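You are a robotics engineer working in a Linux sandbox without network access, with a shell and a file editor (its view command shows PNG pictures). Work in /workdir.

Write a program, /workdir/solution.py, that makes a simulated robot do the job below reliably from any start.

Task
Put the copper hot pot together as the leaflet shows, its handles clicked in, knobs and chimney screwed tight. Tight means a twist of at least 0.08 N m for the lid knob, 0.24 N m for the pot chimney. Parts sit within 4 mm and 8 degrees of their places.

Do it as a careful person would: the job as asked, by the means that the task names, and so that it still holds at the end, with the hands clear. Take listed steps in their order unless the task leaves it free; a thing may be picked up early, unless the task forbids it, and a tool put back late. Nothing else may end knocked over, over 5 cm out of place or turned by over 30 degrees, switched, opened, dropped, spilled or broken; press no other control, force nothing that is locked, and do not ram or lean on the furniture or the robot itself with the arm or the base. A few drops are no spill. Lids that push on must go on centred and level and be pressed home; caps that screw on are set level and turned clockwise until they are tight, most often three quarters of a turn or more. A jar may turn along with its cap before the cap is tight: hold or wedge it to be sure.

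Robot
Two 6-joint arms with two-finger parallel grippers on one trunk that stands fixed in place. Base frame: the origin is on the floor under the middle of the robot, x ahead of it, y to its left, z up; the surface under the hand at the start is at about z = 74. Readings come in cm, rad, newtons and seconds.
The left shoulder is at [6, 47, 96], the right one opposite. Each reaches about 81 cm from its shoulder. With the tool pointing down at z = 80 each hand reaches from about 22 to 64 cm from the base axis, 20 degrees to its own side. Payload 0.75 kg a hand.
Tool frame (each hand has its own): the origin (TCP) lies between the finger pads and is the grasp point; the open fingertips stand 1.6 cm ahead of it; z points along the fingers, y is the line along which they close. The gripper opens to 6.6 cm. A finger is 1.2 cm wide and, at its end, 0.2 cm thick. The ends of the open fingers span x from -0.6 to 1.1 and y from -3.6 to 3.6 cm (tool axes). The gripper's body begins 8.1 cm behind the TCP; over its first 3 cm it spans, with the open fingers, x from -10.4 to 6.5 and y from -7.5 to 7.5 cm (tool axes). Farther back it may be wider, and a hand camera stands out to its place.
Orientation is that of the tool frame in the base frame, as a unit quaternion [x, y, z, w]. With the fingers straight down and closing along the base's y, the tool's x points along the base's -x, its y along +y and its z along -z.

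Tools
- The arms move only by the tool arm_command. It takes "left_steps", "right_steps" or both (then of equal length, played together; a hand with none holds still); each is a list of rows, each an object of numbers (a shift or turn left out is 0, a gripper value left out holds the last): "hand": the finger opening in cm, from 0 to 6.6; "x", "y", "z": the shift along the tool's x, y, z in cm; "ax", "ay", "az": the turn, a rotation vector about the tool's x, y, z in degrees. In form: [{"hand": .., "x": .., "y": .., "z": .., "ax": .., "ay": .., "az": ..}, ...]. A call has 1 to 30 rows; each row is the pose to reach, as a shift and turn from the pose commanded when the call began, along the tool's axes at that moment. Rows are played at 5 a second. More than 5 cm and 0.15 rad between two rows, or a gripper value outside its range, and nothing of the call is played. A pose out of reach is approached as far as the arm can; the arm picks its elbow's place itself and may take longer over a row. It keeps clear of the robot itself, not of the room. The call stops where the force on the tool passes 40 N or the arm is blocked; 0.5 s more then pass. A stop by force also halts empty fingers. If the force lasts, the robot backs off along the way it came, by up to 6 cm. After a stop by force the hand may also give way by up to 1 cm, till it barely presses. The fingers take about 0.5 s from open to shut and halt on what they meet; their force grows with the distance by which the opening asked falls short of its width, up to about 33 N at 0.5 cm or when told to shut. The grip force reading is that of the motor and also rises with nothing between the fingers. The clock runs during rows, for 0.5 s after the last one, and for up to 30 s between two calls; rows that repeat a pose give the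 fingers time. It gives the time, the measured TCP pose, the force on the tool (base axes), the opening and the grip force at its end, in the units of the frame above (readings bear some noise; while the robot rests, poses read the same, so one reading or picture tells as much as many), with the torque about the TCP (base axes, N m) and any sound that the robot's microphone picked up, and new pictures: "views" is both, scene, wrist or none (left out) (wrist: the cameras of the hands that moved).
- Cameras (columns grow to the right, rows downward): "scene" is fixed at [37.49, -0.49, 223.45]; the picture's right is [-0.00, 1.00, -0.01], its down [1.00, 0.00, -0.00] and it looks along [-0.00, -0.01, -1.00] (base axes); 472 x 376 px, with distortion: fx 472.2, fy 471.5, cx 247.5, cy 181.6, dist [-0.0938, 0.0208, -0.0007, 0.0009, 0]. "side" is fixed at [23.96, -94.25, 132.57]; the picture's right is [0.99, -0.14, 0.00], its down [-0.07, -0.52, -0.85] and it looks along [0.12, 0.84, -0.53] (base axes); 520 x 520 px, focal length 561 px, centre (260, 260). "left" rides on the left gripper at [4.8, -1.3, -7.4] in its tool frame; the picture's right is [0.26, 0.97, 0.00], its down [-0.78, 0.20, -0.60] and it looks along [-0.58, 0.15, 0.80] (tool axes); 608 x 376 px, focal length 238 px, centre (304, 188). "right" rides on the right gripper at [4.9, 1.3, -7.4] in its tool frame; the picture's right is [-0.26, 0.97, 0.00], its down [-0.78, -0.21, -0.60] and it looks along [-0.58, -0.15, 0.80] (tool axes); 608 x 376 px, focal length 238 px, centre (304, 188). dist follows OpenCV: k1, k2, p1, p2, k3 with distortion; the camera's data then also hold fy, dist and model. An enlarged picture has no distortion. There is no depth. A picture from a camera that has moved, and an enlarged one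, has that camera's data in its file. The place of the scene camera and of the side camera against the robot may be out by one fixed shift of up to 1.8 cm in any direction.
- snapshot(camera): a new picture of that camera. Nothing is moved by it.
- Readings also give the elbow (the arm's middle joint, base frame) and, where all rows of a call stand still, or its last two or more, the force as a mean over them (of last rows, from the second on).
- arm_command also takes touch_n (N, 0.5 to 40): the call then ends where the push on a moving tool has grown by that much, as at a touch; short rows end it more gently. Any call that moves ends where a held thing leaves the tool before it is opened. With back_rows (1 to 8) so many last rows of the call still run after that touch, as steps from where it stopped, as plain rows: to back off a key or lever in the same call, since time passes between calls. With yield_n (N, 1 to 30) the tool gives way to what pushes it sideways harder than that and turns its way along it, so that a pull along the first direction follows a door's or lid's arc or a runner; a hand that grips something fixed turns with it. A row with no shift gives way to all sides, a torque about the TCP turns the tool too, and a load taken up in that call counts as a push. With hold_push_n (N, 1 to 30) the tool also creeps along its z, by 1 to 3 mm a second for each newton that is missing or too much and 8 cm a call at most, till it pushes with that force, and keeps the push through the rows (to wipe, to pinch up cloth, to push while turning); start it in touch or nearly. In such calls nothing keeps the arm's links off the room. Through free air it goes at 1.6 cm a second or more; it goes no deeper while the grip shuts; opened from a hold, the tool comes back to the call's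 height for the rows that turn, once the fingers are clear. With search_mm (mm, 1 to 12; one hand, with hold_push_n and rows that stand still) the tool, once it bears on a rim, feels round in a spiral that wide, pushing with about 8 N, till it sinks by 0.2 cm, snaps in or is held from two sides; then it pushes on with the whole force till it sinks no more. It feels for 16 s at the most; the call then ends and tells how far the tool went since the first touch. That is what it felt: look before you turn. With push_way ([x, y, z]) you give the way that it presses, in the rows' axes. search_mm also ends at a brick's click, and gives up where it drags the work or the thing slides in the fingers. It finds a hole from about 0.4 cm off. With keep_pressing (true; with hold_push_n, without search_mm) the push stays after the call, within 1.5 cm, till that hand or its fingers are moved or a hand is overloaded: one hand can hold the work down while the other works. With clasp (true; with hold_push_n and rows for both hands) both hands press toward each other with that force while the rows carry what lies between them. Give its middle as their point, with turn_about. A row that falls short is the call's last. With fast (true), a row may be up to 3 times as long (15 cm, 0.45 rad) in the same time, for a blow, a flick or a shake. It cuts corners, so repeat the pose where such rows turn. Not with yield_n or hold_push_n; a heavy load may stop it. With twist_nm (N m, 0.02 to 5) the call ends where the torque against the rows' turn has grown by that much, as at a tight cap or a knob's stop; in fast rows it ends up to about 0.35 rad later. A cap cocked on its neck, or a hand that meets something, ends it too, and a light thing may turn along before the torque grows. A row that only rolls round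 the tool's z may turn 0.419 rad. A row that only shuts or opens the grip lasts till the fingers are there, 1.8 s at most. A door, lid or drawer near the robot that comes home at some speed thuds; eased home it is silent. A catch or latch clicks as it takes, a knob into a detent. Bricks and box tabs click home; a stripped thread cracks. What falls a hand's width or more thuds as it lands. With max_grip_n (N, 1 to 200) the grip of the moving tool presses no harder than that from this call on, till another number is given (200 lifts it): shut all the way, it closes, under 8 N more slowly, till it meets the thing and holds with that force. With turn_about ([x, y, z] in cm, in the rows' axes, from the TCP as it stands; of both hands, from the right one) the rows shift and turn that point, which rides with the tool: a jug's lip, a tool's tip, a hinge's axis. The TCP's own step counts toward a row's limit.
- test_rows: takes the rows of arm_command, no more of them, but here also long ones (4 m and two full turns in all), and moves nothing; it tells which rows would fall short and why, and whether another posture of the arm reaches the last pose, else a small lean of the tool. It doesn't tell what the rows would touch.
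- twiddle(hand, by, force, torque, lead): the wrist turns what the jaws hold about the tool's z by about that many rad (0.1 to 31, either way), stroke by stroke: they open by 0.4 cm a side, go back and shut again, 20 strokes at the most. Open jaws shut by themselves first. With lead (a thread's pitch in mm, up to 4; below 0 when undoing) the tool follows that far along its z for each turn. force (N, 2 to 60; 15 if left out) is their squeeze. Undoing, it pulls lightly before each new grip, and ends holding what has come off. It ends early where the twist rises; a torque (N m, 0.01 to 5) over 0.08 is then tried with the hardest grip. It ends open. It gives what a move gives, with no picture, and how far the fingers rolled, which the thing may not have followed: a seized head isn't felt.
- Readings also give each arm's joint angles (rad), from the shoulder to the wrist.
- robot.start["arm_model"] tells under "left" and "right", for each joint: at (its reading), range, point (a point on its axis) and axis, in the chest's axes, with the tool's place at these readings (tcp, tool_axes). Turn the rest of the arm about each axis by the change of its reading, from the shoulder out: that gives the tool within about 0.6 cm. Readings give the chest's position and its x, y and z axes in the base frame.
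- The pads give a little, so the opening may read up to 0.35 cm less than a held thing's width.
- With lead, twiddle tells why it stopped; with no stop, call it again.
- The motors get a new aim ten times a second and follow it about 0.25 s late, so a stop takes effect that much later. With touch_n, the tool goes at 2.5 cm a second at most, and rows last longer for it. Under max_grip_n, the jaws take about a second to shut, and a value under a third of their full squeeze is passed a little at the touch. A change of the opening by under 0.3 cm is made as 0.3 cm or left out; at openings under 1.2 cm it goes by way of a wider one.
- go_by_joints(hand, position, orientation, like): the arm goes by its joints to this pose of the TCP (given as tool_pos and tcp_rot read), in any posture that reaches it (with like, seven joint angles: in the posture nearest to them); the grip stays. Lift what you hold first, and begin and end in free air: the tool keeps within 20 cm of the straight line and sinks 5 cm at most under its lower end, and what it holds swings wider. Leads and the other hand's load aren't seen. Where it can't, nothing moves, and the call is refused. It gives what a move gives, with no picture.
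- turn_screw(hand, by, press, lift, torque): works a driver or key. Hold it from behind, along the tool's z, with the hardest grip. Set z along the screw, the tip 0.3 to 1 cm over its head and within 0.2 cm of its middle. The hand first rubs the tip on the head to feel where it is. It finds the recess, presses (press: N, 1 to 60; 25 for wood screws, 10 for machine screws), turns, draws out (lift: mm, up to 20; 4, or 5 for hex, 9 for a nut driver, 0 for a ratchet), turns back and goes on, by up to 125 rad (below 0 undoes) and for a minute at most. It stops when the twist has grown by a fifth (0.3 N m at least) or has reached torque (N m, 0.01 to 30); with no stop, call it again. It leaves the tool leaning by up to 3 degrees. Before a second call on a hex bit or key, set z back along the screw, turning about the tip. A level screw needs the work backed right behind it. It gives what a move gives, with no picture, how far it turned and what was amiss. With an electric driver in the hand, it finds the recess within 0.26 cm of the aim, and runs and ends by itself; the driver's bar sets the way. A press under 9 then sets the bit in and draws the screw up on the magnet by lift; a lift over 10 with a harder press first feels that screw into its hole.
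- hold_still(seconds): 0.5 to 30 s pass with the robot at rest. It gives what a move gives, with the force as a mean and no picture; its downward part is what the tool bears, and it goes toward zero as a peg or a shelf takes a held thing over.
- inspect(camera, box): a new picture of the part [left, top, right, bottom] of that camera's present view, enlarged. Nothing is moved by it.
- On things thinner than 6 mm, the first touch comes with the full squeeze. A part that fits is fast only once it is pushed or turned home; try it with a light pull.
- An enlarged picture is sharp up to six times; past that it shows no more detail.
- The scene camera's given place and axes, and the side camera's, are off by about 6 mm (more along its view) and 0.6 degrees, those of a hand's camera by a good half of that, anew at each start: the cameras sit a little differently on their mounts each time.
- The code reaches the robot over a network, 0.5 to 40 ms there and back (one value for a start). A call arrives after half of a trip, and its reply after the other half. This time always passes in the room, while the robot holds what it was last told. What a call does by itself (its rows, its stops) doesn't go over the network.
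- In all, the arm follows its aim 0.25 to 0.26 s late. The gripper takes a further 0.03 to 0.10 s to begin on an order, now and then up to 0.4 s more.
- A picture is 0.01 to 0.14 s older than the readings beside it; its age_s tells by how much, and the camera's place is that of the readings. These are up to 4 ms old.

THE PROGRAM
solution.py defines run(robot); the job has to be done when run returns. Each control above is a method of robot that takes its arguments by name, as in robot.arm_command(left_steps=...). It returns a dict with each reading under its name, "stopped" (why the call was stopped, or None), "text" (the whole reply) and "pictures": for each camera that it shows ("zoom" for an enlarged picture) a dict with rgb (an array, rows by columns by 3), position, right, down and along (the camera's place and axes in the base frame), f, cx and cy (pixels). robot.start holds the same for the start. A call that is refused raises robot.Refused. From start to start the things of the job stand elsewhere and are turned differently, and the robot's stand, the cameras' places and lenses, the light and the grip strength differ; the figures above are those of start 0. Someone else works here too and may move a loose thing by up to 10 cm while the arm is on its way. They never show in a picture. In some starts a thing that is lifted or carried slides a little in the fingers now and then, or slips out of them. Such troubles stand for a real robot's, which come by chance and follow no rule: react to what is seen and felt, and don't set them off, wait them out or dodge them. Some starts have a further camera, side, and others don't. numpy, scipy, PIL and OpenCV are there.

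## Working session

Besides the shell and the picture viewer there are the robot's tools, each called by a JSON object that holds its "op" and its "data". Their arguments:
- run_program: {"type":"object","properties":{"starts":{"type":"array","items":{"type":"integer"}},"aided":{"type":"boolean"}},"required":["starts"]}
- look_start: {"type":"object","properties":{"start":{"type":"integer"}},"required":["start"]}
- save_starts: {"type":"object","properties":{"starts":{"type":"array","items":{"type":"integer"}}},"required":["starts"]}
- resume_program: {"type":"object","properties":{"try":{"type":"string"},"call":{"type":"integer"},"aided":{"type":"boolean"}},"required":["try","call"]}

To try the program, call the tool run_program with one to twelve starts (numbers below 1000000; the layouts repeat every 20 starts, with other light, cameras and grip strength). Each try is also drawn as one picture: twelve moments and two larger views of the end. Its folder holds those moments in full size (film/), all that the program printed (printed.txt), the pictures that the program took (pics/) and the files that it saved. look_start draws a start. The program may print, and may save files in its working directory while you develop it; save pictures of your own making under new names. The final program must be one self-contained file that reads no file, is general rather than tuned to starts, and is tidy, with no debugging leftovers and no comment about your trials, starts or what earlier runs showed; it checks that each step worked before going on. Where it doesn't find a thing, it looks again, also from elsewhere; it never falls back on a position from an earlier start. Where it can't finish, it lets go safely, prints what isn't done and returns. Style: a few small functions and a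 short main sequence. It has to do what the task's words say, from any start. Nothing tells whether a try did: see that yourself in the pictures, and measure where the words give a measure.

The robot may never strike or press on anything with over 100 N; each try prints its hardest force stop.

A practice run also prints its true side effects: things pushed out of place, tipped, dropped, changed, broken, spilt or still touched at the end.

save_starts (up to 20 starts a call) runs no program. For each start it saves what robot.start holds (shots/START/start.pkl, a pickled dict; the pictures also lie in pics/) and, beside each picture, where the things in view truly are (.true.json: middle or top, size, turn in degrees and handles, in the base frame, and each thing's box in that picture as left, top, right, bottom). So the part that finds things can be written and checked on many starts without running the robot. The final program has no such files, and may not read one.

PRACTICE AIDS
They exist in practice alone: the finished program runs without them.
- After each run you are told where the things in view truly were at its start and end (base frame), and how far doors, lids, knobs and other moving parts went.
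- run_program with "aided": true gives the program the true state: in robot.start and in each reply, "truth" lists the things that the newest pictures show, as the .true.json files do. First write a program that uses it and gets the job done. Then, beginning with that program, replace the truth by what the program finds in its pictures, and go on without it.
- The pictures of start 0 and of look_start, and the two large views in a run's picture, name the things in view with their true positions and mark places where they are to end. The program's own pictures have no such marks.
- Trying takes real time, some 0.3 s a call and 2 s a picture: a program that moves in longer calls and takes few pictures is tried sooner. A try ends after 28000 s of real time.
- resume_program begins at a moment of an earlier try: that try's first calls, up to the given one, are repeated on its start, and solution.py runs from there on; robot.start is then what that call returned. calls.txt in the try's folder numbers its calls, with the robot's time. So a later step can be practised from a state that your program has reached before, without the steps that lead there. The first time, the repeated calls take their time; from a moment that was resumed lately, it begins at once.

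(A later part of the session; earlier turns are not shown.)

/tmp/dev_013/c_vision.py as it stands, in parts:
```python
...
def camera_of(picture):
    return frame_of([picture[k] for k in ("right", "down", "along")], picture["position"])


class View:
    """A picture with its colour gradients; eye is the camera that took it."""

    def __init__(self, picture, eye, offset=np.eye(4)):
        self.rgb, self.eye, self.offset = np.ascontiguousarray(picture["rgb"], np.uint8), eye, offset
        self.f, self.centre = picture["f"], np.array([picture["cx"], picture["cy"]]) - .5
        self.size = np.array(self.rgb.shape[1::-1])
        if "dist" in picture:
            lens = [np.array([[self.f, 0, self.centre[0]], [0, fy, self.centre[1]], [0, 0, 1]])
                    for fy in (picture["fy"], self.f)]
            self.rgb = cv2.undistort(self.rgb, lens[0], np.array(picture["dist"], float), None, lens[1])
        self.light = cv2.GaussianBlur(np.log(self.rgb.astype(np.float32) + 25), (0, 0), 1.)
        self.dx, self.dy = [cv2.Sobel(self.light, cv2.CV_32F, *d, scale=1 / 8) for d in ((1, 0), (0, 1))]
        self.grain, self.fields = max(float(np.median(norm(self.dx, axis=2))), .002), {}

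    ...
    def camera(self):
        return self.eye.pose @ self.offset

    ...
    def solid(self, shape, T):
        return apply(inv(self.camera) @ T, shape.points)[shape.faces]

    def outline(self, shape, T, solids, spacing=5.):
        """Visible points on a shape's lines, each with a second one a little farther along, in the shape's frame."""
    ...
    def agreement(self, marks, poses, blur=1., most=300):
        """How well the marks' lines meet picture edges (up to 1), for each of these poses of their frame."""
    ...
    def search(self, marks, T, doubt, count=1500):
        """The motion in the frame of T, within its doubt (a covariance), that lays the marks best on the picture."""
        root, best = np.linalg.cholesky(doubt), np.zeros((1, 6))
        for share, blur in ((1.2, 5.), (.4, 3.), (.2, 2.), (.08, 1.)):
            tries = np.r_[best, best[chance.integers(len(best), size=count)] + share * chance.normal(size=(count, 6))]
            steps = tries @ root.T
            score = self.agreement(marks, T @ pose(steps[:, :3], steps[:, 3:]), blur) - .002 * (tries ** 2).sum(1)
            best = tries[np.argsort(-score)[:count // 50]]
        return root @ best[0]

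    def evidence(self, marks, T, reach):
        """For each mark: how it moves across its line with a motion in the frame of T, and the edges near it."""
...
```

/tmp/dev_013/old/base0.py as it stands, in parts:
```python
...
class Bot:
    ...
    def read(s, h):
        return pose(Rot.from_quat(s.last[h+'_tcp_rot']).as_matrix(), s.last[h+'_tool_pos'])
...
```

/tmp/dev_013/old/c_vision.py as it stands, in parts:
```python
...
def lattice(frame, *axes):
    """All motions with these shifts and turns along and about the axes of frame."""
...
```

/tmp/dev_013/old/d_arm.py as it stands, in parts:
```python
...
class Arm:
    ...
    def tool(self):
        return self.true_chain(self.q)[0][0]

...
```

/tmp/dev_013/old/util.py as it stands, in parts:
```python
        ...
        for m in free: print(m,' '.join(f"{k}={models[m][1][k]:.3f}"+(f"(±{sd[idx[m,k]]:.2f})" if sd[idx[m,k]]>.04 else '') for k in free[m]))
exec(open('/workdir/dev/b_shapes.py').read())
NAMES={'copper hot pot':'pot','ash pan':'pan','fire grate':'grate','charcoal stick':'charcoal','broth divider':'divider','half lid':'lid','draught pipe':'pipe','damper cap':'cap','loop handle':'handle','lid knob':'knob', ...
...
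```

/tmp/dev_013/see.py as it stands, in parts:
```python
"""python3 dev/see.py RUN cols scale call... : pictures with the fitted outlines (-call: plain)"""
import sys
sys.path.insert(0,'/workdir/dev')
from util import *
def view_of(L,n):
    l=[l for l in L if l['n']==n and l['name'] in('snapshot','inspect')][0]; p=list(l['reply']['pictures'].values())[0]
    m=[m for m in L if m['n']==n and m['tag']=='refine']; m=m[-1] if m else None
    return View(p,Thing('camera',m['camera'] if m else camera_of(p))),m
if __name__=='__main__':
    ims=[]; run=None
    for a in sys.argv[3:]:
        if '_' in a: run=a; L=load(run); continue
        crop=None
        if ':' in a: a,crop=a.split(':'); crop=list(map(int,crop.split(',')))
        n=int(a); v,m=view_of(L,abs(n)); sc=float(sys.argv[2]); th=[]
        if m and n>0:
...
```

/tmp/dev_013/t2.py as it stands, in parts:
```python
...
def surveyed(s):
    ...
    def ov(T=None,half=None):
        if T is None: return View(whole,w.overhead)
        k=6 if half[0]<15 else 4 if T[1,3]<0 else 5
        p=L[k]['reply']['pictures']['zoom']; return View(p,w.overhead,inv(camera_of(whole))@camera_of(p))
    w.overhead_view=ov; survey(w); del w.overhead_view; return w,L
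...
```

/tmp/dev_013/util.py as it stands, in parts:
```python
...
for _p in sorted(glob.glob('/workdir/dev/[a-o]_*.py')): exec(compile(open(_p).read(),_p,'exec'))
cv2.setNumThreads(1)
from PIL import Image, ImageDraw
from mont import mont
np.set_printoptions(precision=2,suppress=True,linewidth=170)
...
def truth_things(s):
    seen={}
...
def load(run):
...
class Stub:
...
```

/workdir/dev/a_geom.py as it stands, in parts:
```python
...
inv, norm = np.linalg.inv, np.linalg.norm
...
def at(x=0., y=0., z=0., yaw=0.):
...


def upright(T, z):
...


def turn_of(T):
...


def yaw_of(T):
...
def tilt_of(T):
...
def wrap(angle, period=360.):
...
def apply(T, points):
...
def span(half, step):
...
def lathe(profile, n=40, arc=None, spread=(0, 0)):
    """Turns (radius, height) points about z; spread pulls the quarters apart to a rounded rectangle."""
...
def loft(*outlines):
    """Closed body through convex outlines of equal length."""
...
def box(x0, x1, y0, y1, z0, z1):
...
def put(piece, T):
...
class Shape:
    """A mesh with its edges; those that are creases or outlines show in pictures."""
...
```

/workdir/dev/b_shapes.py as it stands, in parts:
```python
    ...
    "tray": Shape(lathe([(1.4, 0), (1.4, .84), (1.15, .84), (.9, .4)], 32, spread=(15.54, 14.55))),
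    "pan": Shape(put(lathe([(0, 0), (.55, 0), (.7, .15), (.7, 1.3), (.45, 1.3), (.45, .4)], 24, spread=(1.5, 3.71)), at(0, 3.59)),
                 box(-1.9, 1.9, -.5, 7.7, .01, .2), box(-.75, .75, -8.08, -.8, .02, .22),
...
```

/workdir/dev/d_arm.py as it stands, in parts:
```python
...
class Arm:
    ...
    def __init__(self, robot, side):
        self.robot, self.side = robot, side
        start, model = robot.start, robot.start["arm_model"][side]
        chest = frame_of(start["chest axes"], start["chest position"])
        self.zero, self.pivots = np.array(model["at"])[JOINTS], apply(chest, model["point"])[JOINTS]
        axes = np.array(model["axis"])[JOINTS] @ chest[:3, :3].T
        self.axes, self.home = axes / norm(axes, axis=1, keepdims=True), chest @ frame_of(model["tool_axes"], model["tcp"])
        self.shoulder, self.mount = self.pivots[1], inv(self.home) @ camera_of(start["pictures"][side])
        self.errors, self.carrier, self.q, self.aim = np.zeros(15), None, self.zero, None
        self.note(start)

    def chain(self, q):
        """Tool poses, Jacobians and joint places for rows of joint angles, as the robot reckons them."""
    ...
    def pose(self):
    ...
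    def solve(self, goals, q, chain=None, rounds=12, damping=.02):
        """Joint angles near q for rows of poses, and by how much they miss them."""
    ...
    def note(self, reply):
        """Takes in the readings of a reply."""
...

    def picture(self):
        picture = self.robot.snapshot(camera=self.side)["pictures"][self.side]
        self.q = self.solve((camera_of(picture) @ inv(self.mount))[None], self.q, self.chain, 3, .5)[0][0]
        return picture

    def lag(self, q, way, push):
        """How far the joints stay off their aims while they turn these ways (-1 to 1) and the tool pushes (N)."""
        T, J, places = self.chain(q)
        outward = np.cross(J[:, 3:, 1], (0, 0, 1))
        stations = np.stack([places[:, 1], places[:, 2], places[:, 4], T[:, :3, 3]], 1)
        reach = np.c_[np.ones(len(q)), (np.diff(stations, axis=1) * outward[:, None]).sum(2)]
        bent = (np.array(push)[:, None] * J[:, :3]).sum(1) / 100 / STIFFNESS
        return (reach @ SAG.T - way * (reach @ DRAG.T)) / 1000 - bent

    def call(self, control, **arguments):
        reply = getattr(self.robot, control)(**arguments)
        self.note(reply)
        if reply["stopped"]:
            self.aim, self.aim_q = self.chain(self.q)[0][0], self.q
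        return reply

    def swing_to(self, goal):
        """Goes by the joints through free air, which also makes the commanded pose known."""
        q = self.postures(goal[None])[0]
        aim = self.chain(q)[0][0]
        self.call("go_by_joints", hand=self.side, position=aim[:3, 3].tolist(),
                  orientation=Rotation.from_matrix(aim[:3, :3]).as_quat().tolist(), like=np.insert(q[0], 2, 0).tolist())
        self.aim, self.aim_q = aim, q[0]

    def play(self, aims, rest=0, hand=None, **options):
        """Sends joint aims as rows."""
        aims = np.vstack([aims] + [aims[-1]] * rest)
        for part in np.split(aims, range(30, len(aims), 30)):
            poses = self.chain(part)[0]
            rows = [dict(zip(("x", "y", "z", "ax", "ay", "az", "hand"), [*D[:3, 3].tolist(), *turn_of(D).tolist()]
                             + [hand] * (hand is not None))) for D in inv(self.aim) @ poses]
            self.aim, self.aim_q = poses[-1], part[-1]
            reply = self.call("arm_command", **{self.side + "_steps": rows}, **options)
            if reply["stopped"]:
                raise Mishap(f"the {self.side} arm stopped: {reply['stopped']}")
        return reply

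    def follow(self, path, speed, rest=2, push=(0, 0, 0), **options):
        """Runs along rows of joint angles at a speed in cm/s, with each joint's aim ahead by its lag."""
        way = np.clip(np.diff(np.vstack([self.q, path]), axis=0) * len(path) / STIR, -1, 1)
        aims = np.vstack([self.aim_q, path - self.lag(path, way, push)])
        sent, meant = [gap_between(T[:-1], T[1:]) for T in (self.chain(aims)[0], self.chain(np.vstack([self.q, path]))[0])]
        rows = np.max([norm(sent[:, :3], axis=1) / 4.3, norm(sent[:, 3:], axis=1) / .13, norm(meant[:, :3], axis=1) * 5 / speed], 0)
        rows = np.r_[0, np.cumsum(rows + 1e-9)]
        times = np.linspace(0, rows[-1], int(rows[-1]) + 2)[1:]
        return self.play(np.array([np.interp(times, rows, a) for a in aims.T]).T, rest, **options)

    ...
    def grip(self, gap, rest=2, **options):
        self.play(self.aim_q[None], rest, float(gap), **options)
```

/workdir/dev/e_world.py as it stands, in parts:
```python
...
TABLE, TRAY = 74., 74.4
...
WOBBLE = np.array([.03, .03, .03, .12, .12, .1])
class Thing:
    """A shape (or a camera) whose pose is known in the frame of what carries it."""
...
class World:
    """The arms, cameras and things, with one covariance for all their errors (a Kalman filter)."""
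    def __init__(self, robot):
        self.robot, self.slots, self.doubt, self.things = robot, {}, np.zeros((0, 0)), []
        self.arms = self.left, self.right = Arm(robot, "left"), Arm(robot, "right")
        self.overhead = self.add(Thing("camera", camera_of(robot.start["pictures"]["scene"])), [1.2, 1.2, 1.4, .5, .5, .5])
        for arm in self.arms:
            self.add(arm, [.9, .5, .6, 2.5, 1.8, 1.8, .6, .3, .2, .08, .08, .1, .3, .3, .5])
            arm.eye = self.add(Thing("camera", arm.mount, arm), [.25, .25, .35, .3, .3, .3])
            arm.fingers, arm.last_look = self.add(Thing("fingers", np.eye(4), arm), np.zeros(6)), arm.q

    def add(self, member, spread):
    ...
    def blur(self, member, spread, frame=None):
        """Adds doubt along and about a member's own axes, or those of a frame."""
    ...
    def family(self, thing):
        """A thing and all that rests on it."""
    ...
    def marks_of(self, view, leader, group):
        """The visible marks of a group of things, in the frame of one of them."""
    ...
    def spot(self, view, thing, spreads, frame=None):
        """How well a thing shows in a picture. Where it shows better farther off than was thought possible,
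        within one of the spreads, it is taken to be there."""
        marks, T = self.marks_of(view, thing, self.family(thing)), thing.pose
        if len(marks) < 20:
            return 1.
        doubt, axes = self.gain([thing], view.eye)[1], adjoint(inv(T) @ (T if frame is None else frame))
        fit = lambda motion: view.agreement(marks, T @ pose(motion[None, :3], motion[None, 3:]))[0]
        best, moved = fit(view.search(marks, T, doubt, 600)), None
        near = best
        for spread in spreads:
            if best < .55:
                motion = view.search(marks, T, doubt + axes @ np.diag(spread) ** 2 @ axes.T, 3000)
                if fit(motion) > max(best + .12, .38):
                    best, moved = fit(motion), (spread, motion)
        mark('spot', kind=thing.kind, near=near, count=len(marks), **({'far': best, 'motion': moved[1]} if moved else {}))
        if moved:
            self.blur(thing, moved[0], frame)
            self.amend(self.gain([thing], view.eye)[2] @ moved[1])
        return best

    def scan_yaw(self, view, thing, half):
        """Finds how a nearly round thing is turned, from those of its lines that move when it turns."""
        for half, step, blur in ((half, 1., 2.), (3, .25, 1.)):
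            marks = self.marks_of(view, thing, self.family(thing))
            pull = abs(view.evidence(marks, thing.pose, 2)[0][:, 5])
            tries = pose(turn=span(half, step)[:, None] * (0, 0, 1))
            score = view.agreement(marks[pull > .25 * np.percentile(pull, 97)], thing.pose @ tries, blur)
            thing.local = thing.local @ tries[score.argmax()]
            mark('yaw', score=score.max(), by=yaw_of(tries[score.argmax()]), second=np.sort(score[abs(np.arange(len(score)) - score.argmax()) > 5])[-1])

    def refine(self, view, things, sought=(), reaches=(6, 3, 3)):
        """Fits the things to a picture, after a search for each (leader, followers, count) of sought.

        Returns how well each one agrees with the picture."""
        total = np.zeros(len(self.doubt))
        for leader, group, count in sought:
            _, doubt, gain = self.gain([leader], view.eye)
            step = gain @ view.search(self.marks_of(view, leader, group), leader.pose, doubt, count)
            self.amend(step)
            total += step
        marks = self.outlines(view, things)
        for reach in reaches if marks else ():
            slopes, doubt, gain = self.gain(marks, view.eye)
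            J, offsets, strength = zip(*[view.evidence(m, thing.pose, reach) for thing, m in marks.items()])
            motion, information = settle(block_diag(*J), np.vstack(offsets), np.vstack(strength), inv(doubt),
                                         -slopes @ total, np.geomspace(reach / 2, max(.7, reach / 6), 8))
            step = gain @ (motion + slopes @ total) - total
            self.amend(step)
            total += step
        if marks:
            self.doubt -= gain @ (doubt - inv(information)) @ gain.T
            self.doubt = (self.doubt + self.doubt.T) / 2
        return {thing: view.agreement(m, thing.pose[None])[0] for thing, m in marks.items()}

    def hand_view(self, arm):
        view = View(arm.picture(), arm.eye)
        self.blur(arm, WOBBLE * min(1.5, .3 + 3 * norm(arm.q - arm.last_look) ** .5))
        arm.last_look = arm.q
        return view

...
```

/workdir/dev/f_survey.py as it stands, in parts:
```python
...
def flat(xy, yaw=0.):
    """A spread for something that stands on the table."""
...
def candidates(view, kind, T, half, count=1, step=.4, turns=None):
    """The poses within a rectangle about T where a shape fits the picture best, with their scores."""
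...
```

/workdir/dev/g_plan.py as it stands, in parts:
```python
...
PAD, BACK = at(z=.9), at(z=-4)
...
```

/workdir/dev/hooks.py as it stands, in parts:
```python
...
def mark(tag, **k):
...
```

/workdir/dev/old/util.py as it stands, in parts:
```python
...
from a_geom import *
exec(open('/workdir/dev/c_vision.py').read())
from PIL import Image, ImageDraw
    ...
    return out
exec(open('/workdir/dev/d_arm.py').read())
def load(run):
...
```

View /workdir/pics/m.png

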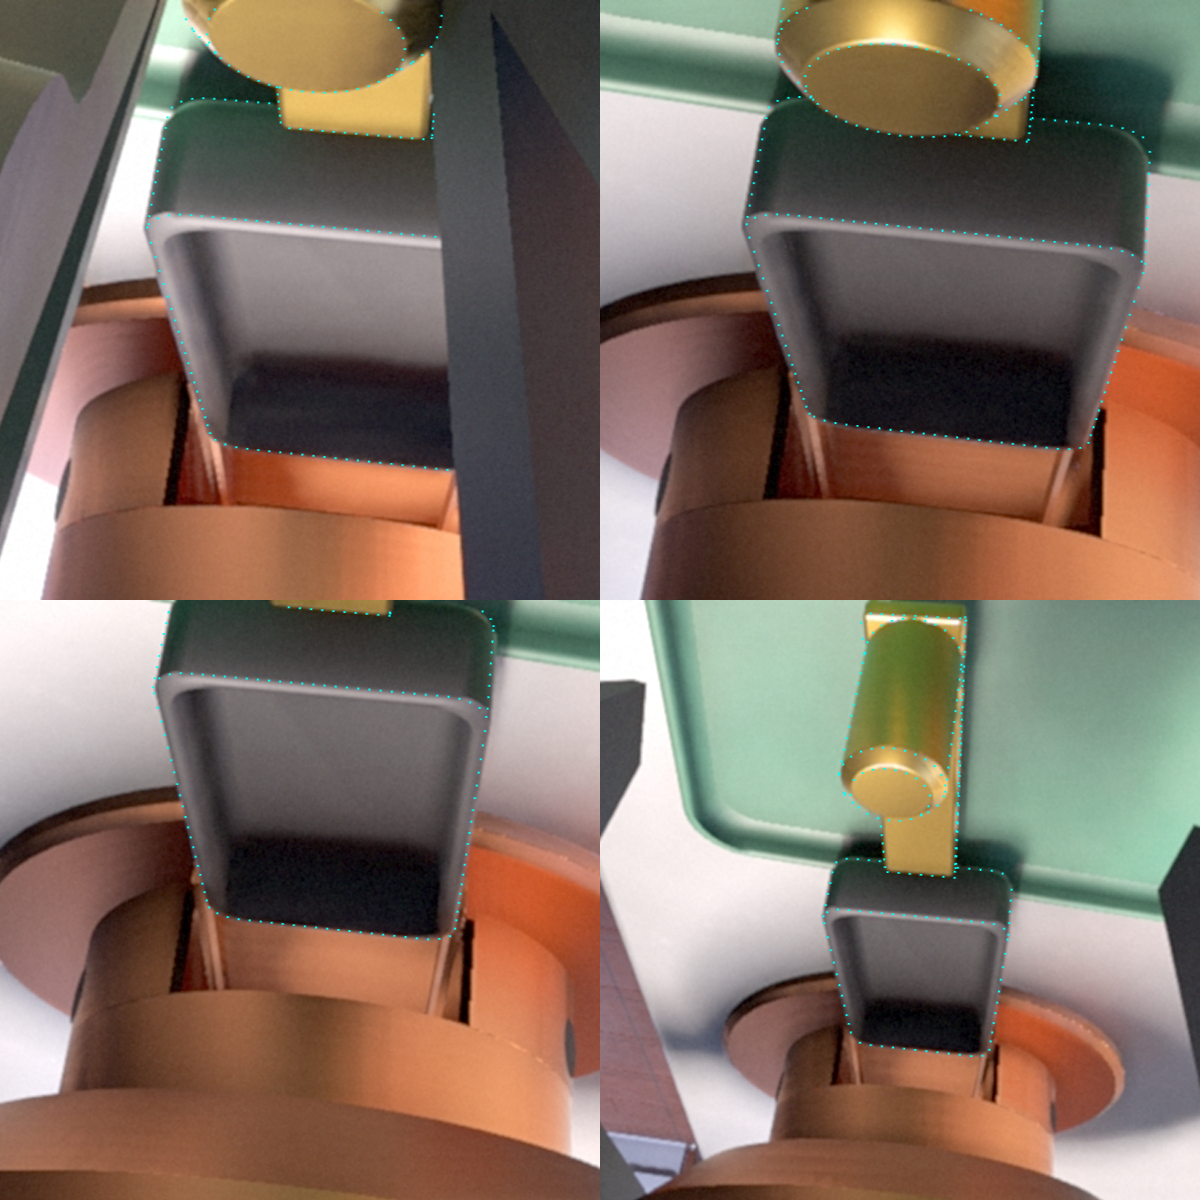

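```bash
cd /workdir; python3 - <<'E'
s=open('dev/b_shapes.py').read()
a=s.index('    "pan": Shape('); b=s.index('    "grate"')
s=s[:a]+'''    "pan": Shape(put(loft(*lathe([(.45, 0), (.55, .1), (.55, 1.43)], 24, spread=(1.65, 3.77))[0].reshape(3, -1, 3)), at(0, 3.68)),
                 box(-.81, .81, -8, -.64, 0, .29), put(lathe([(.8, .29), (.8, 2.98), (.6, 3.19), (0, 3.19)], 24), at(0, -7.17))),
'''+s[b:]
open('dev/b_shapes.py','w').write(s)
E
cat > /tmp/c1.py <<'E'
import sys
sys.path.insert(0,'/workdir/dev')
from util import *
for run in ['012_start0','012_start10','012_start16','013_start1','013_start4','013_start12','013_start19','014_start1','014_start4','014_start12','014_start19']:
    L=load(run); last=None; out=[]
    for i,l in enumerate(L[1:]):
        if l['name']!='mark': last=l
        if l['tag']=='follow' and any(w in('slide_pot',) for w in last['who']) and 'let_go' not in last['who']:
            D=inv(l['start'])@l['goal']; mv=(D[:3,3],turn_of(l['goal']@inv(l['start']))[2],180-tilt_of(l['start']),last['reply'][l['side']+'_finger_force'],last['reply']['stopped'])
            prev=[m for m in L[:i] if m['tag']=='refine'][-1]; k=int(l['side']=='right'); P0=[T for kk,T,c,a in prev['things'] if kk=='pot'][0]
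            nx=[m for m in L[i:] if m['tag']=='refine']
            o0=apply(inv(l['start']@PAD)@P0,(0,0,14.1))
            s='%s %s n%d move tool(%5.1f %5.1f) turn %4.0f pitch %2.0f grip %2.0f'%(run,l['side'][0],l['n'],*mv[0][:2],mv[1],mv[2],mv[3])+' before %s'%o0
            if mv[4]: s+=' LOST'
            elif nx:
                P1=[T for kk,T,c,a in nx[0]['things'] if kk=='pot'][0]; s+=' after %s turned %.0f tilt %.1f'%(apply(inv(nx[0]['arms'][k]@PAD)@P1,(0,0,14.1)),yaw_of(P1@inv(P0)),tilt_of(P1))
            print(s)
E
python3 /tmp/c1.py
```

```text
013_start1 r n26 move tool(  8.4  13.1) turn  -84 pitch 16 grip 33 before [ 0.03 -0.05  0.01] after [ 0.05 -0.   -0.  ] turned -84 tilt 0.5
013_start4 r n25 move tool(  9.5   8.4) turn  -84 pitch 16 grip 33 before [ 0.05 -0.01  0.14] after [0.06 0.01 0.17] turned -84 tilt 0.9
013_start12 r n25 move tool( 10.0   8.5) turn  -84 pitch 16 grip 21 before [-0.01 -0.02  0.02] after [-0.02  0.01  0.01] turned -84 tilt 0.3
013_start12 r n216 move tool( -0.6   0.4) turn -127 pitch  0 grip 21 before [-0.09 -0.02 -0.13] after [ 0.32  0.02 -0.22] turned -89 tilt 0.5
013_start12 r n218 move tool( -0.8   0.0) turn  -38 pitch  0 grip 21 before [ 0.32  0.02 -0.22] after [ 0.31  0.02 -0.14] turned -35 tilt 0.6
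013_start19 l n25 move tool(  6.8  -6.3) turn  -96 pitch 24 grip 29 before [0.02 0.   0.08] after [0.   0.01 0.09] turned -96 tilt 0.4
013_start19 l n27 move tool(  1.7   1.2) turn   -0 pitch 24 grip 29 before [0.   0.01 0.09] after [-0.04 -0.    0.1 ] turned -0 tilt 0.5
013_start19 r n42 move tool(  0.1   0.3) turn  -75 pitch  8 grip 28 before [ 0.02 -0.09  0.02] after [-0.04  0.   -0.02] turned -70 tilt 0.2
013_start19 r n44 move tool( -0.0  -0.2) turn   -4 pitch  8 grip 29 before [-0.04  0.   -0.02] after [-0.04 -0.   -0.01] turned -1 tilt 0.3
014_start1 r n27 move tool(  6.3   8.0) turn  -56 pitch 16 grip 33 before [ 0.09 -0.06  0.12] after [0.1  0.01 0.1 ] turned -56 tilt 0.4
014_start1 r n29 move tool(  4.8  -0.4) turn  -29 pitch 16 grip 26 before [0.1  0.01 0.1 ] LOST
014_start4 r n28 move tool(  6.9   6.0) turn  -60 pitch 16 grip 32 before [ 0.   -0.01  0.07] after [0.09 0.   0.05] turned -59 tilt 0.4
014_start4 r n30 move tool(  2.6  -1.4) turn  -25 pitch 16 grip 33 before [0.09 0.   0.05] after [0.09 0.   0.08] turned -24 tilt 0.3
014_start12 r n26 move tool(  4.3   7.8) turn  -56 pitch 16 grip 21 before [-0.06 -0.04 -0.03] after [-0.09 -0.01 -0.03] turned -53 tilt 0.0
014_start12 r n28 move tool(  3.6   0.3) turn  -30 pitch 16 grip 21 before [-0.09 -0.01 -0.03] after [-0.11  0.   -0.03] turned -30 tilt 0.3
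014_start12 r n30 move tool( -0.8   0.1) turn   -0 pitch 16 grip 21 before [-0.11  0.   -0.03] after [-0.1  -0.01 -0.02] turned 0 tilt 0.7
014_start12 r n32 move tool( -0.8   0.2) turn   -0 pitch 15 grip 21 before [-0.1  -0.01 -0.02] after [-0.08 -0.04 -0.01] turned 0 tilt 0.8
014_start12 r n34 move tool( -0.8   0.1) turn   -0 pitch 15 grip 21 before [-0.08 -0.04 -0.01] after [-0.08 -0.04  0.02] turned -0 tilt 1.3
014_start12 r n36 move tool( -0.7   0.1) turn   -0 pitch 14 grip 20 before [-0.08 -0.04  0.02] after [-0.04 -0.05  0.03] turned 0 tilt 1.4
014_start19 r n27 move tool(  4.2   0.9) turn   54 pitch 31 grip 29 before [ 0.05 -0.03  0.1 ] after [-0.52  0.03  0.38] turned 41 tilt 0.6
014_start19 r n29 move tool(  2.1   2.1) turn   58 pitch 31 grip 29 before [-0.52  0.03  0.38] after [-0.83  0.02  0.52] turned 49 tilt 0.4
014_start19 r n31 move tool(  0.6  -0.4) turn    9 pitch 31 grip 22 before [-0.83  0.02  0.52] LOST
```

```bash
cd /workdir; python3 dev/log.py 014_start1 22 34 | cut -c1-300;  python3 dev/see.py 2 1.3 014_start1 23 28
```

```text
22 take/reach t58 r F -9 -8 0 Tz 0.02 gap 6.61/0  z 91.20 miss 0.7 -2.2 -1.4 23 PIC <pot 0.69> 0.2mm 0.1d | pot 0.64 d0.3 e(-0 2 -0) tilt 0.0/0 yaw 0 
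24 take/reach t59 r F -10 -9 -5 Tz -0.04 gap 6.61/0  z 91.56 miss 1.0 -0.4 2.2 
25 take/reach t61 r F -12 -11 0 Tz 0.02 gap 6.61/0  z 89.08 miss 0.1 0.3 0.5 
26 take/grip t63 r F -9 -10 3 Tz 0.17 gap 5.98/33  
27 move_pot/slide_pot t66 r F 16 11 -5 Tz 0.09 gap 5.98/33  z 89.02 miss -1.6 0.6 -0.5 28 PIC [yaw score 0.33 by 1.00 second 0.09] [yaw score 0.26 by -1.25 second 0.22] 0.1mm 0.0d | pot* 0.56 d1.0 e(0 2 -1) tilt 0.4/0 yaw 1 
29 move_pot/slide_pot t69 r F 1 4 1 Tz -0.02 gap 0.00/26 STOP stopped in row 5 (right hand): the held thing left the tool; the commanded   z 89.20 miss -4.0 6.6 2.0 [MISHAP what the right arm stopped: stopped in row 5 (right hand): the held thing left the tool; the commanded pose is now the measured
30 back_off/let_go t70 r F -0 0 -7 Tz 0.08 gap 0.00/25  
31 let_go/grip t71 r F 4 8 -3 Tz -0.01 gap 6.61/0  
32 back_off/let_go t73 r F 0 -2 -8 Tz 0.10 gap 6.61/0  z 94.28 miss 0.6 1.9 11.5 
33 let_go/grip t74 r F -1 -1 -7 Tz 0.09 gap 6.61/0  
34 park/travel t78 r F 4 10 5 Tz 0.01 gap 6.61/0  z 105.49 miss 1.5 -0.0 4.9 
```

View /workdir/pics/m.png

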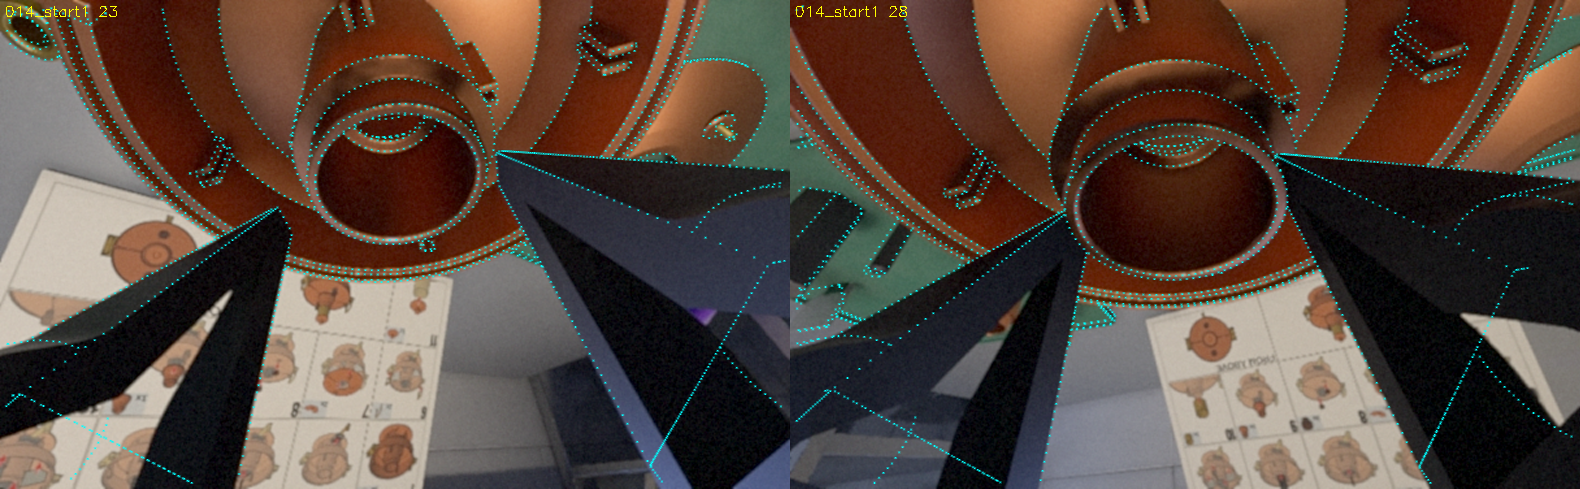

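```bash
cd /workdir; python3 dev/see.py 2 1.3 014_start4 290 -295
```

```text
(no output)
```

View /workdir/pics/m.png

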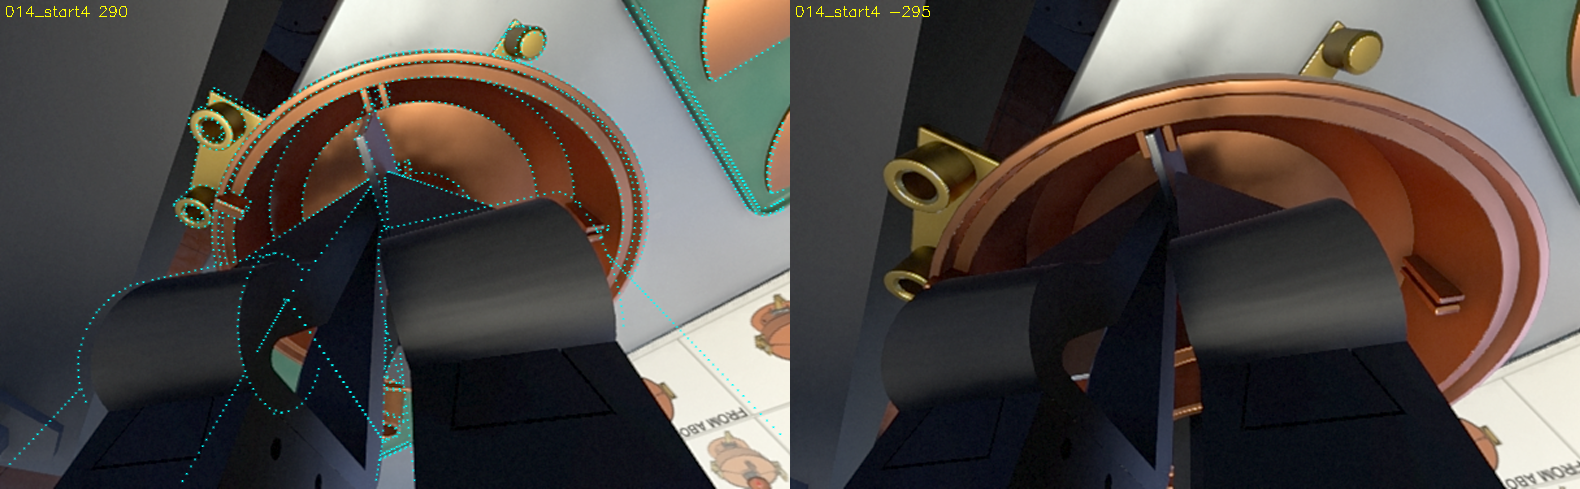

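```bash
cd /workdir; cp -r dev /tmp/dev_014; python3 - <<'E'
def sub(f,*pairs):
    s=open('dev/'+f).read()
    for a,b in zip(pairs[::2],pairs[1::2]):
        assert s.count(a)==1,(f,a,s.count(a)); s=s.replace(a,b)
    open('dev/'+f,'w').write(s)
open('/workdir/dev/sub.py','w').write('''def sub(f,*pairs):
    s=open('/workdir/dev/'+f).read()
    for a,b in zip(pairs[::2],pairs[1::2]):
        assert s.count(a)==1,(f,a,s.count(a)); s=s.replace(a,b)
    open('/workdir/dev/'+f,'w').write(s)
def cut(f,a,b,new):
    s=open('/workdir/dev/'+f).read(); assert s.count(a)==1,(f,a); i=s.index(a); j=s.index(b,i+1) if b else len(s)
    open('/workdir/dev/'+f,'w').write(s[:i]+new+s[j:])
''')
import sys; sys.path.insert(0,'dev')
from sub import cut
sub('c_vision.py',"""            score = self.agreement(marks, T @ pose(steps[:, :3], steps[:, 3:]), blur) - .002 * (tries ** 2).sum(1)
""","""            cost = (.003 * tries ** 2 + .1 * np.maximum(abs(tries) - 3, 0)).sum(1)
            score = self.agreement(marks, T @ pose(steps[:, :3], steps[:, 3:]), blur) - cost
""")
cut('d_arm.py','    def picture(self):','    def lag(','''    def note_camera(self, picture):
        self.q = self.solve((camera_of(picture) @ inv(self.mount))[None], self.q, self.chain, 3, .5)[0][0]

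''')
cut('d_arm.py','    def call(self','    def play(','''    def call(self, control, **arguments):
        """After a stop, or a control that moves by itself, the commanded pose is known only roughly."""
        reply = getattr(self.robot, control)(**arguments)
        self.note(reply)
        self.clicked = self.clicked or "click" in reply["text"]
        if reply["stopped"] or control == "twiddle":
            self.aim, self.in_step = self.at_ease(), False
        return reply

    def at_ease(self):
        """The joint aims that hold the arm where it is, with no push."""
        return self.q - self.lag(self.q[None], 0, (0, 0, 0))[0]

    def swing_to(self, aim):
        """Goes by the joints through free air, which also makes the commanded pose known."""
        T = self.chain(aim)[0][0]
        self.aim, self.in_step = aim, True
        self.call("go_by_joints", hand=self.side, position=T[:3, 3].tolist(),
                  orientation=Rotation.from_matrix(T[:3, :3]).as_quat().tolist(), like=np.insert(aim, 2, 0).tolist())

''')
sub('d_arm.py',"""            poses = self.chain(part)[0]
            rows = [dict(zip(("x", "y", "z", "ax", "ay", "az", "hand"), [*D[:3, 3].tolist(), *turn_of(D).tolist()]
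                             + [hand] * (hand is not None))) for D in inv(self.aim) @ poses]
            self.aim, self.aim_q = poses[-1], part[-1]
""","""            rows = [dict(zip(("x", "y", "z", "ax", "ay", "az", "hand"), [*D[:3, 3].tolist(), *turn_of(D).tolist()]
                             + [hand] * (hand is not None))) for D in inv(self.chain(self.aim)[0]) @ self.chain(part)[0]]
            self.aim = part[-1]
""","np.vstack([self.aim_q, path","np.vstack([self.aim, path","self.play(self.aim_q[None]","self.play(self.aim[None]",
"""        self.errors, self.carrier, self.q, self.aim = np.zeros(15), None, self.zero, None
""","""        self.errors, self.carrier, self.q = np.zeros(15), None, self.zero
        self.aim, self.in_step, self.clicked = self.zero, False, False
""")
cut('e_world.py','    def hand_view(self',None,'''    def picture(self, name, eye, points):
        """A new picture; if points are given, an enlarged one of the part that shows them."""
        if points is None:
            return self.robot.snapshot(camera=name)["pictures"][name]
        (f, centre, full), local = self.lenses[name], apply(inv(eye.pose), points)
        uv = f * local[:, :2] / np.maximum(local[:, 2:], 1) + centre
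        size = full * min(1, (np.ptp(uv, axis=0) / full).max())
        corner = np.clip((uv.min(0) + uv.max(0) - size) / 2, 0, full - size)
        return self.robot.inspect(camera=name, box=np.r_[corner, corner + size].astype(int).tolist())["pictures"]["zoom"]

    def hand_view(self, arm, about=None):
        """The picture of a hand's camera, or an enlarged one of the 15 cm about a point."""
        ends = None if about is None else about + np.outer((-7.5, 7.5), arm.eye.pose[:3, 0])
        picture = self.picture(arm.side, arm.eye, ends)
        arm.note_camera(picture)
        self.blur(arm, WOBBLE * min(1.5, .3 + 3 * norm(arm.q - arm.last_look) ** .5))
        arm.last_look = arm.q
        return View(picture, arm.eye)

    def overhead_view(self, T=None, half=(0, 0)):
        """The scene camera's picture, or an enlarged one of a rectangle about T."""
        corners = None if T is None else apply(T, lattice([-half[0], half[0]], [-half[1], half[1]], [0, 6]))
        return View(self.picture("scene", self.overhead, corners), self.overhead)
''')
sub('e_world.py',"""        self.overhead = self.add(""","""        self.lenses = {name: (one["f"], (one["cx"], one["cy"]), np.array(one["rgb"].shape[1::-1]))
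                       for name, one in robot.start["pictures"].items()}
        self.overhead = self.add(""","""            if best < .55:
""","""            if best < .45:
""","max(best + .12, .38)","max(best + .15, .4)")
E
python3 - <<'E'
import sys
sys.path.insert(0,'/workdir/dev')
from util import *
for run in ['009_start0','009_start3','014_start19']:
    L=load(run)
    for l in L[:9]:
        for c,p in (l.get('reply',{}).get('pictures') or {}).items():
            if c in('scene','zoom'): print(l['n'],c,np.round(camera_of(p)[:3].ravel(),3),p['f'])
E
```

```text
0 scene [ -0.     1.    -0.    37.49   1.     0.    -0.01  -0.49  -0.01  -0.    -1.   223.45] 472.2
3 scene [ -0.     1.    -0.    37.49   1.     0.    -0.01  -0.49  -0.01  -0.    -1.   223.45] 472.2
4 zoom [ -0.     1.    -0.    37.49   1.     0.    -0.01  -0.49  -0.01  -0.    -1.   223.45] 1385.5
5 zoom [ -0.     1.    -0.    37.49   1.     0.    -0.01  -0.49  -0.01  -0.    -1.   223.45] 1474.4
6 zoom [ -0.     1.    -0.    37.49   1.     0.    -0.01  -0.49  -0.01  -0.    -1.   223.45] 2053.1
0 scene [  0.42   0.85  -0.31  71.     0.91  -0.4    0.14 -14.86   0.    -0.34  -0.94 182.86] 405.5
3 scene [  0.42   0.85  -0.31  71.     0.91  -0.4    0.14 -14.86   0.    -0.34  -0.94 182.86] 405.5
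4 zoom [  0.42   0.85  -0.31  71.     0.91  -0.4    0.14 -14.86   0.    -0.34  -0.94 182.86] 805.4
5 zoom [  0.42   0.85  -0.31  71.     0.91  -0.4    0.14 -14.86   0.    -0.34  -0.94 182.86] 900.5
6 zoom [  0.42   0.85  -0.31  71.     0.91  -0.4    0.14 -14.86   0.    -0.34  -0.94 182.86] 1132.1
0 scene [  0.04   0.96  -0.27  69.5    1.    -0.04   0.01   6.32  -0.    -0.27  -0.96 186.89] 387.0
3 scene [  0.04   0.96  -0.27  69.5    1.    -0.04   0.01   6.32  -0.    -0.27  -0.96 186.89] 387.0
4 zoom [  0.04   0.96  -0.27  69.5    1.    -0.04   0.01   6.32  -0.    -0.27  -0.96 186.89] 1075.2
5 zoom [  0.04   0.96  -0.27  69.5    1.    -0.04   0.01   6.32  -0.    -0.27  -0.96 186.89] 1074.6
6 zoom [  0.04   0.96  -0.27  69.5    1.    -0.04   0.01   6.32  -0.    -0.27  -0.96 186.89] 1552.1
```

```bash
cd /workdir; python3 - <<'E'
import sys; sys.path.insert(0,'dev')
from sub import *
sub('c_vision.py',"""    def __init__(self, picture, eye, offset=np.eye(4)):
        self.rgb, self.eye, self.offset = np.ascontiguousarray(picture["rgb"], np.uint8), eye, offset
""","""    def __init__(self, picture, eye):
        self.rgb, self.eye = np.ascontiguousarray(picture["rgb"], np.uint8), eye
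""","return self.eye.pose @ self.offset","return self.eye.pose")
sub('t2.py',"return View(p,w.overhead,inv(camera_of(whole))@camera_of(p))","return View(p,w.overhead)")
sub('util.py',"cv2.setNumThreads(1)","cv2.setNumThreads(1)\nMARKS=[]\ndef mark(tag,**k): MARKS.append((tag,k))")
E
cat > /tmp/y1.py <<'E'
import sys
sys.path.insert(0,'/workdir/dev')
from util import *
def scores(view,pot,T):
    out=[]
    yaws=np.arange(0,180,2.)
    sol=lambda P:[view.solid(pot.shape,P)]
    for yaw in yaws:
        P=T@at(yaw=yaw)
        if yaw%30==0:
            m=view.outline(pot.shape,T@at(yaw=yaw+15),sol(T@at(yaw=yaw+15)),2.); m=m[abs(m[:,0,0])>10.4]
        out.append(view.agreement(m,P[None],1.5)[0])
    return yaws,np.array(out)
for run in [f'{9+s//10:03d}_start{s}' for s in range(20)]+['014_start19','014_start1','014_start4']:
    s=int(run.split('start')[1]); L=load(run); w=World(Stub(L[0]['reply'])); k=6
    view=View(L[k]['reply']['pictures']['zoom'],w.overhead); G=[T for n,T in truth_things(s) if n=='pot'][0]
    sc,T=candidates(view,'pot',upright(G,TABLE),(2.4,2.4))[0]; pot=w.pot=w.add(Thing('pot',T),flat(5,5)); e0=wrap(yaw_of(T)-yaw_of(G),180)
    w.refine(view,[pot],reaches=(4,2))
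    y,S=scores(view,pot,pot.pose); b=S.argmax(); far=abs(wrap(y-y[b],180))>12
    MARKS.clear(); P=pot.pose; w.scan_yaw(view,pot,90)
    print(run,'cand %.0f | plates %.0f %.2f/%.2f | scan %.0f %.2f'%(e0,wrap(yaw_of(P)+y[b]-yaw_of(G),180),S[b],S[far].max(),wrap(yaw_of(pot.pose)-yaw_of(G),180),MARKS[0][1]['score']))
E
python3 /tmp/y1.py
```

```text
009_start0 cand 1 | plates 0 0.70/0.27 | scan 1 0.59
009_start1 cand 1 | plates 0 0.69/0.26 | scan 0 0.57
009_start2 cand 0 | plates -0 0.53/0.20 | scan -0 0.48
009_start3 cand 1 | plates 0 0.52/0.31 | scan 1 0.47
009_start4 cand 1 | plates 0 0.54/0.21 | scan 0 0.45
009_start5 cand -1 | plates -1 0.56/0.24 | scan -1 0.53
009_start6 cand 0 | plates 0 0.52/0.20 | scan 1 0.42
009_start7 cand 0 | plates -0 0.54/0.23 | scan -0 0.46
009_start8 cand 0 | plates -0 0.55/0.21 | scan -0 0.46
009_start9 cand 0 | plates 0 0.60/0.24 | scan 0 0.66
010_start10 cand -1 | plates -1 0.62/0.25 | scan -1 0.59
010_start11 cand -1 | plates -0 0.51/0.23 | scan -0 0.47
010_start12 cand 0 | plates -0 0.50/0.18 | scan -0 0.38
010_start13 cand 0 | plates 1 0.59/0.24 | scan 1 0.46
010_start14 cand 1 | plates 0 0.57/0.21 | scan 0 0.51
010_start15 cand -1 | plates -0 0.60/0.25 | scan -1 0.52
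010_start16 cand 0 | plates -0 0.59/0.24 | scan -0 0.50
010_start17 cand 1 | plates 1 0.59/0.25 | scan 1 0.49
010_start18 cand -1 | plates -0 0.55/0.23 | scan -0 0.45
010_start19 cand 0 | plates 0 0.55/0.20 | scan 0 0.50
014_start19 cand -0 | plates 0 0.55/0.21 | scan -0 0.55
014_start1 cand 1 | plates 0 0.68/0.26 | scan 0 0.64
014_start4 cand 0 | plates 0 0.54/0.22 | scan 1 0.49
```

```bash
cd /workdir; python3 - <<'E'
import sys; sys.path.insert(0,'dev')
from sub import *
cut('e_world.py','    def scan_yaw(','    def refine(','''    def scan_yaw(self, view, thing, half):
        """Finds how a nearly round thing is turned, from those of its lines that move when it turns."""
        start, tries, found = thing.local, pose(turn=span(15, 1.)[:, None] * (0, 0, 1)), []
        for yaw in span(half - 15, 30):
            thing.local = start @ at(yaw=yaw)
            marks = self.marks_of(view, thing, self.family(thing))
            pull = abs(view.evidence(marks, thing.pose, 2)[0][:, 5])
            score = view.agreement(marks[pull > .25 * np.percentile(pull, 97)], thing.pose @ tries, 1.5)
            found.append((score.max(), thing.local @ tries[score.argmax()]))
        thing.local = max(found, key=lambda one: one[0])[1]
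        mark('yaw', by=yaw_of(inv(start) @ thing.local), scores=np.array([one[0] for one in found]))

''')
s=open('/tmp/y1.py').read()
a=s.index("    y,S=scores")
s=s[:a]+'''    P=pot.pose; out=run
    for d in (90,40):
        MARKS.clear(); pot.local=P@at(yaw=d); w.scan_yaw(view,pot,90); out+=' | %.0f %s'%(wrap(yaw_of(pot.pose)-yaw_of(G),180),np.sort(MARKS[0][1]['scores'])[-4:])
    print(out)
'''
open('/tmp/y1.py','w').write(s)
E
python3 /tmp/y1.py
```

```text
009_start0 | 0 [-0.01  0.1   0.48  0.51] | 0 [-0.04  0.03  0.08  0.59]
009_start1 | 0 [-0.04  0.01  0.51  0.54] | 0 [-0.04  0.07  0.09  0.61]
009_start2 | -0 [0.06 0.14 0.42 0.49] | -0 [-0.01  0.01  0.07  0.52]
009_start3 | 0 [-0.    0.05  0.37  0.4 ] | 0 [-0.    0.06  0.07  0.36]
009_start4 | 0 [0.01 0.01 0.4  0.44] | 0 [-0.03  0.02  0.14  0.4 ]
009_start5 | -1 [-0.01  0.14  0.46  0.48] | -1 [-0.02 -0.01  0.04  0.5 ]
009_start6 | 0 [0.02 0.05 0.32 0.37] | 0 [-0.01  0.05  0.08  0.45]
009_start7 | -0 [-0.03  0.11  0.32  0.41] | -0 [-0.05 -0.03  0.06  0.39]
009_start8 | -0 [-0.03 -0.02  0.33  0.42] | -0 [-0.    0.01  0.07  0.41]
009_start9 | 0 [-0.02  0.13  0.57  0.58] | 0 [-0.06 -0.02  0.02  0.53]
010_start10 | -1 [-0.04  0.03  0.45  0.53] | -1 [-0.07  0.02  0.03  0.53]
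010_start11 | -0 [-0.01  0.06  0.29  0.41] | -0 [0.   0.   0.02 0.44]
010_start12 | -0 [-0.14  0.1   0.35  0.4 ] | -0 [-0.03  0.02  0.02  0.45]
010_start13 | 1 [-0.11  0.11  0.32  0.41] | 1 [-0.1  -0.01 -0.01  0.41]
010_start14 | 0 [-0.08  0.12  0.41  0.47] | 0 [-0.02  0.08  0.14  0.42]
010_start15 | -0 [-0.09  0.01  0.47  0.48] | -0 [-0.04 -0.04  0.08  0.45]
010_start16 | -0 [-0.01  0.02  0.45  0.46] | -0 [-0.05 -0.04  0.07  0.4 ]
010_start17 | 1 [-0.05  0.1   0.43  0.44] | 1 [-0.06  0.02  0.09  0.48]
010_start18 | -0 [-0.05 -0.05  0.4   0.44] | -0 [-0.01  0.03  0.04  0.35]
010_start19 | 0 [-0.09  0.14  0.45  0.47] | 0 [-0.1  -0.03  0.08  0.46]
014_start19 | 0 [-0.07  0.07  0.47  0.49] | 0 [-0.05  0.01  0.07  0.42]
014_start1 | 0 [-0.08  0.    0.56  0.58] | 0 [-0.    0.    0.04  0.6 ]
014_start4 | 0 [-0.07  0.04  0.33  0.44] | 0 [0.   0.01 0.06 0.43]
```

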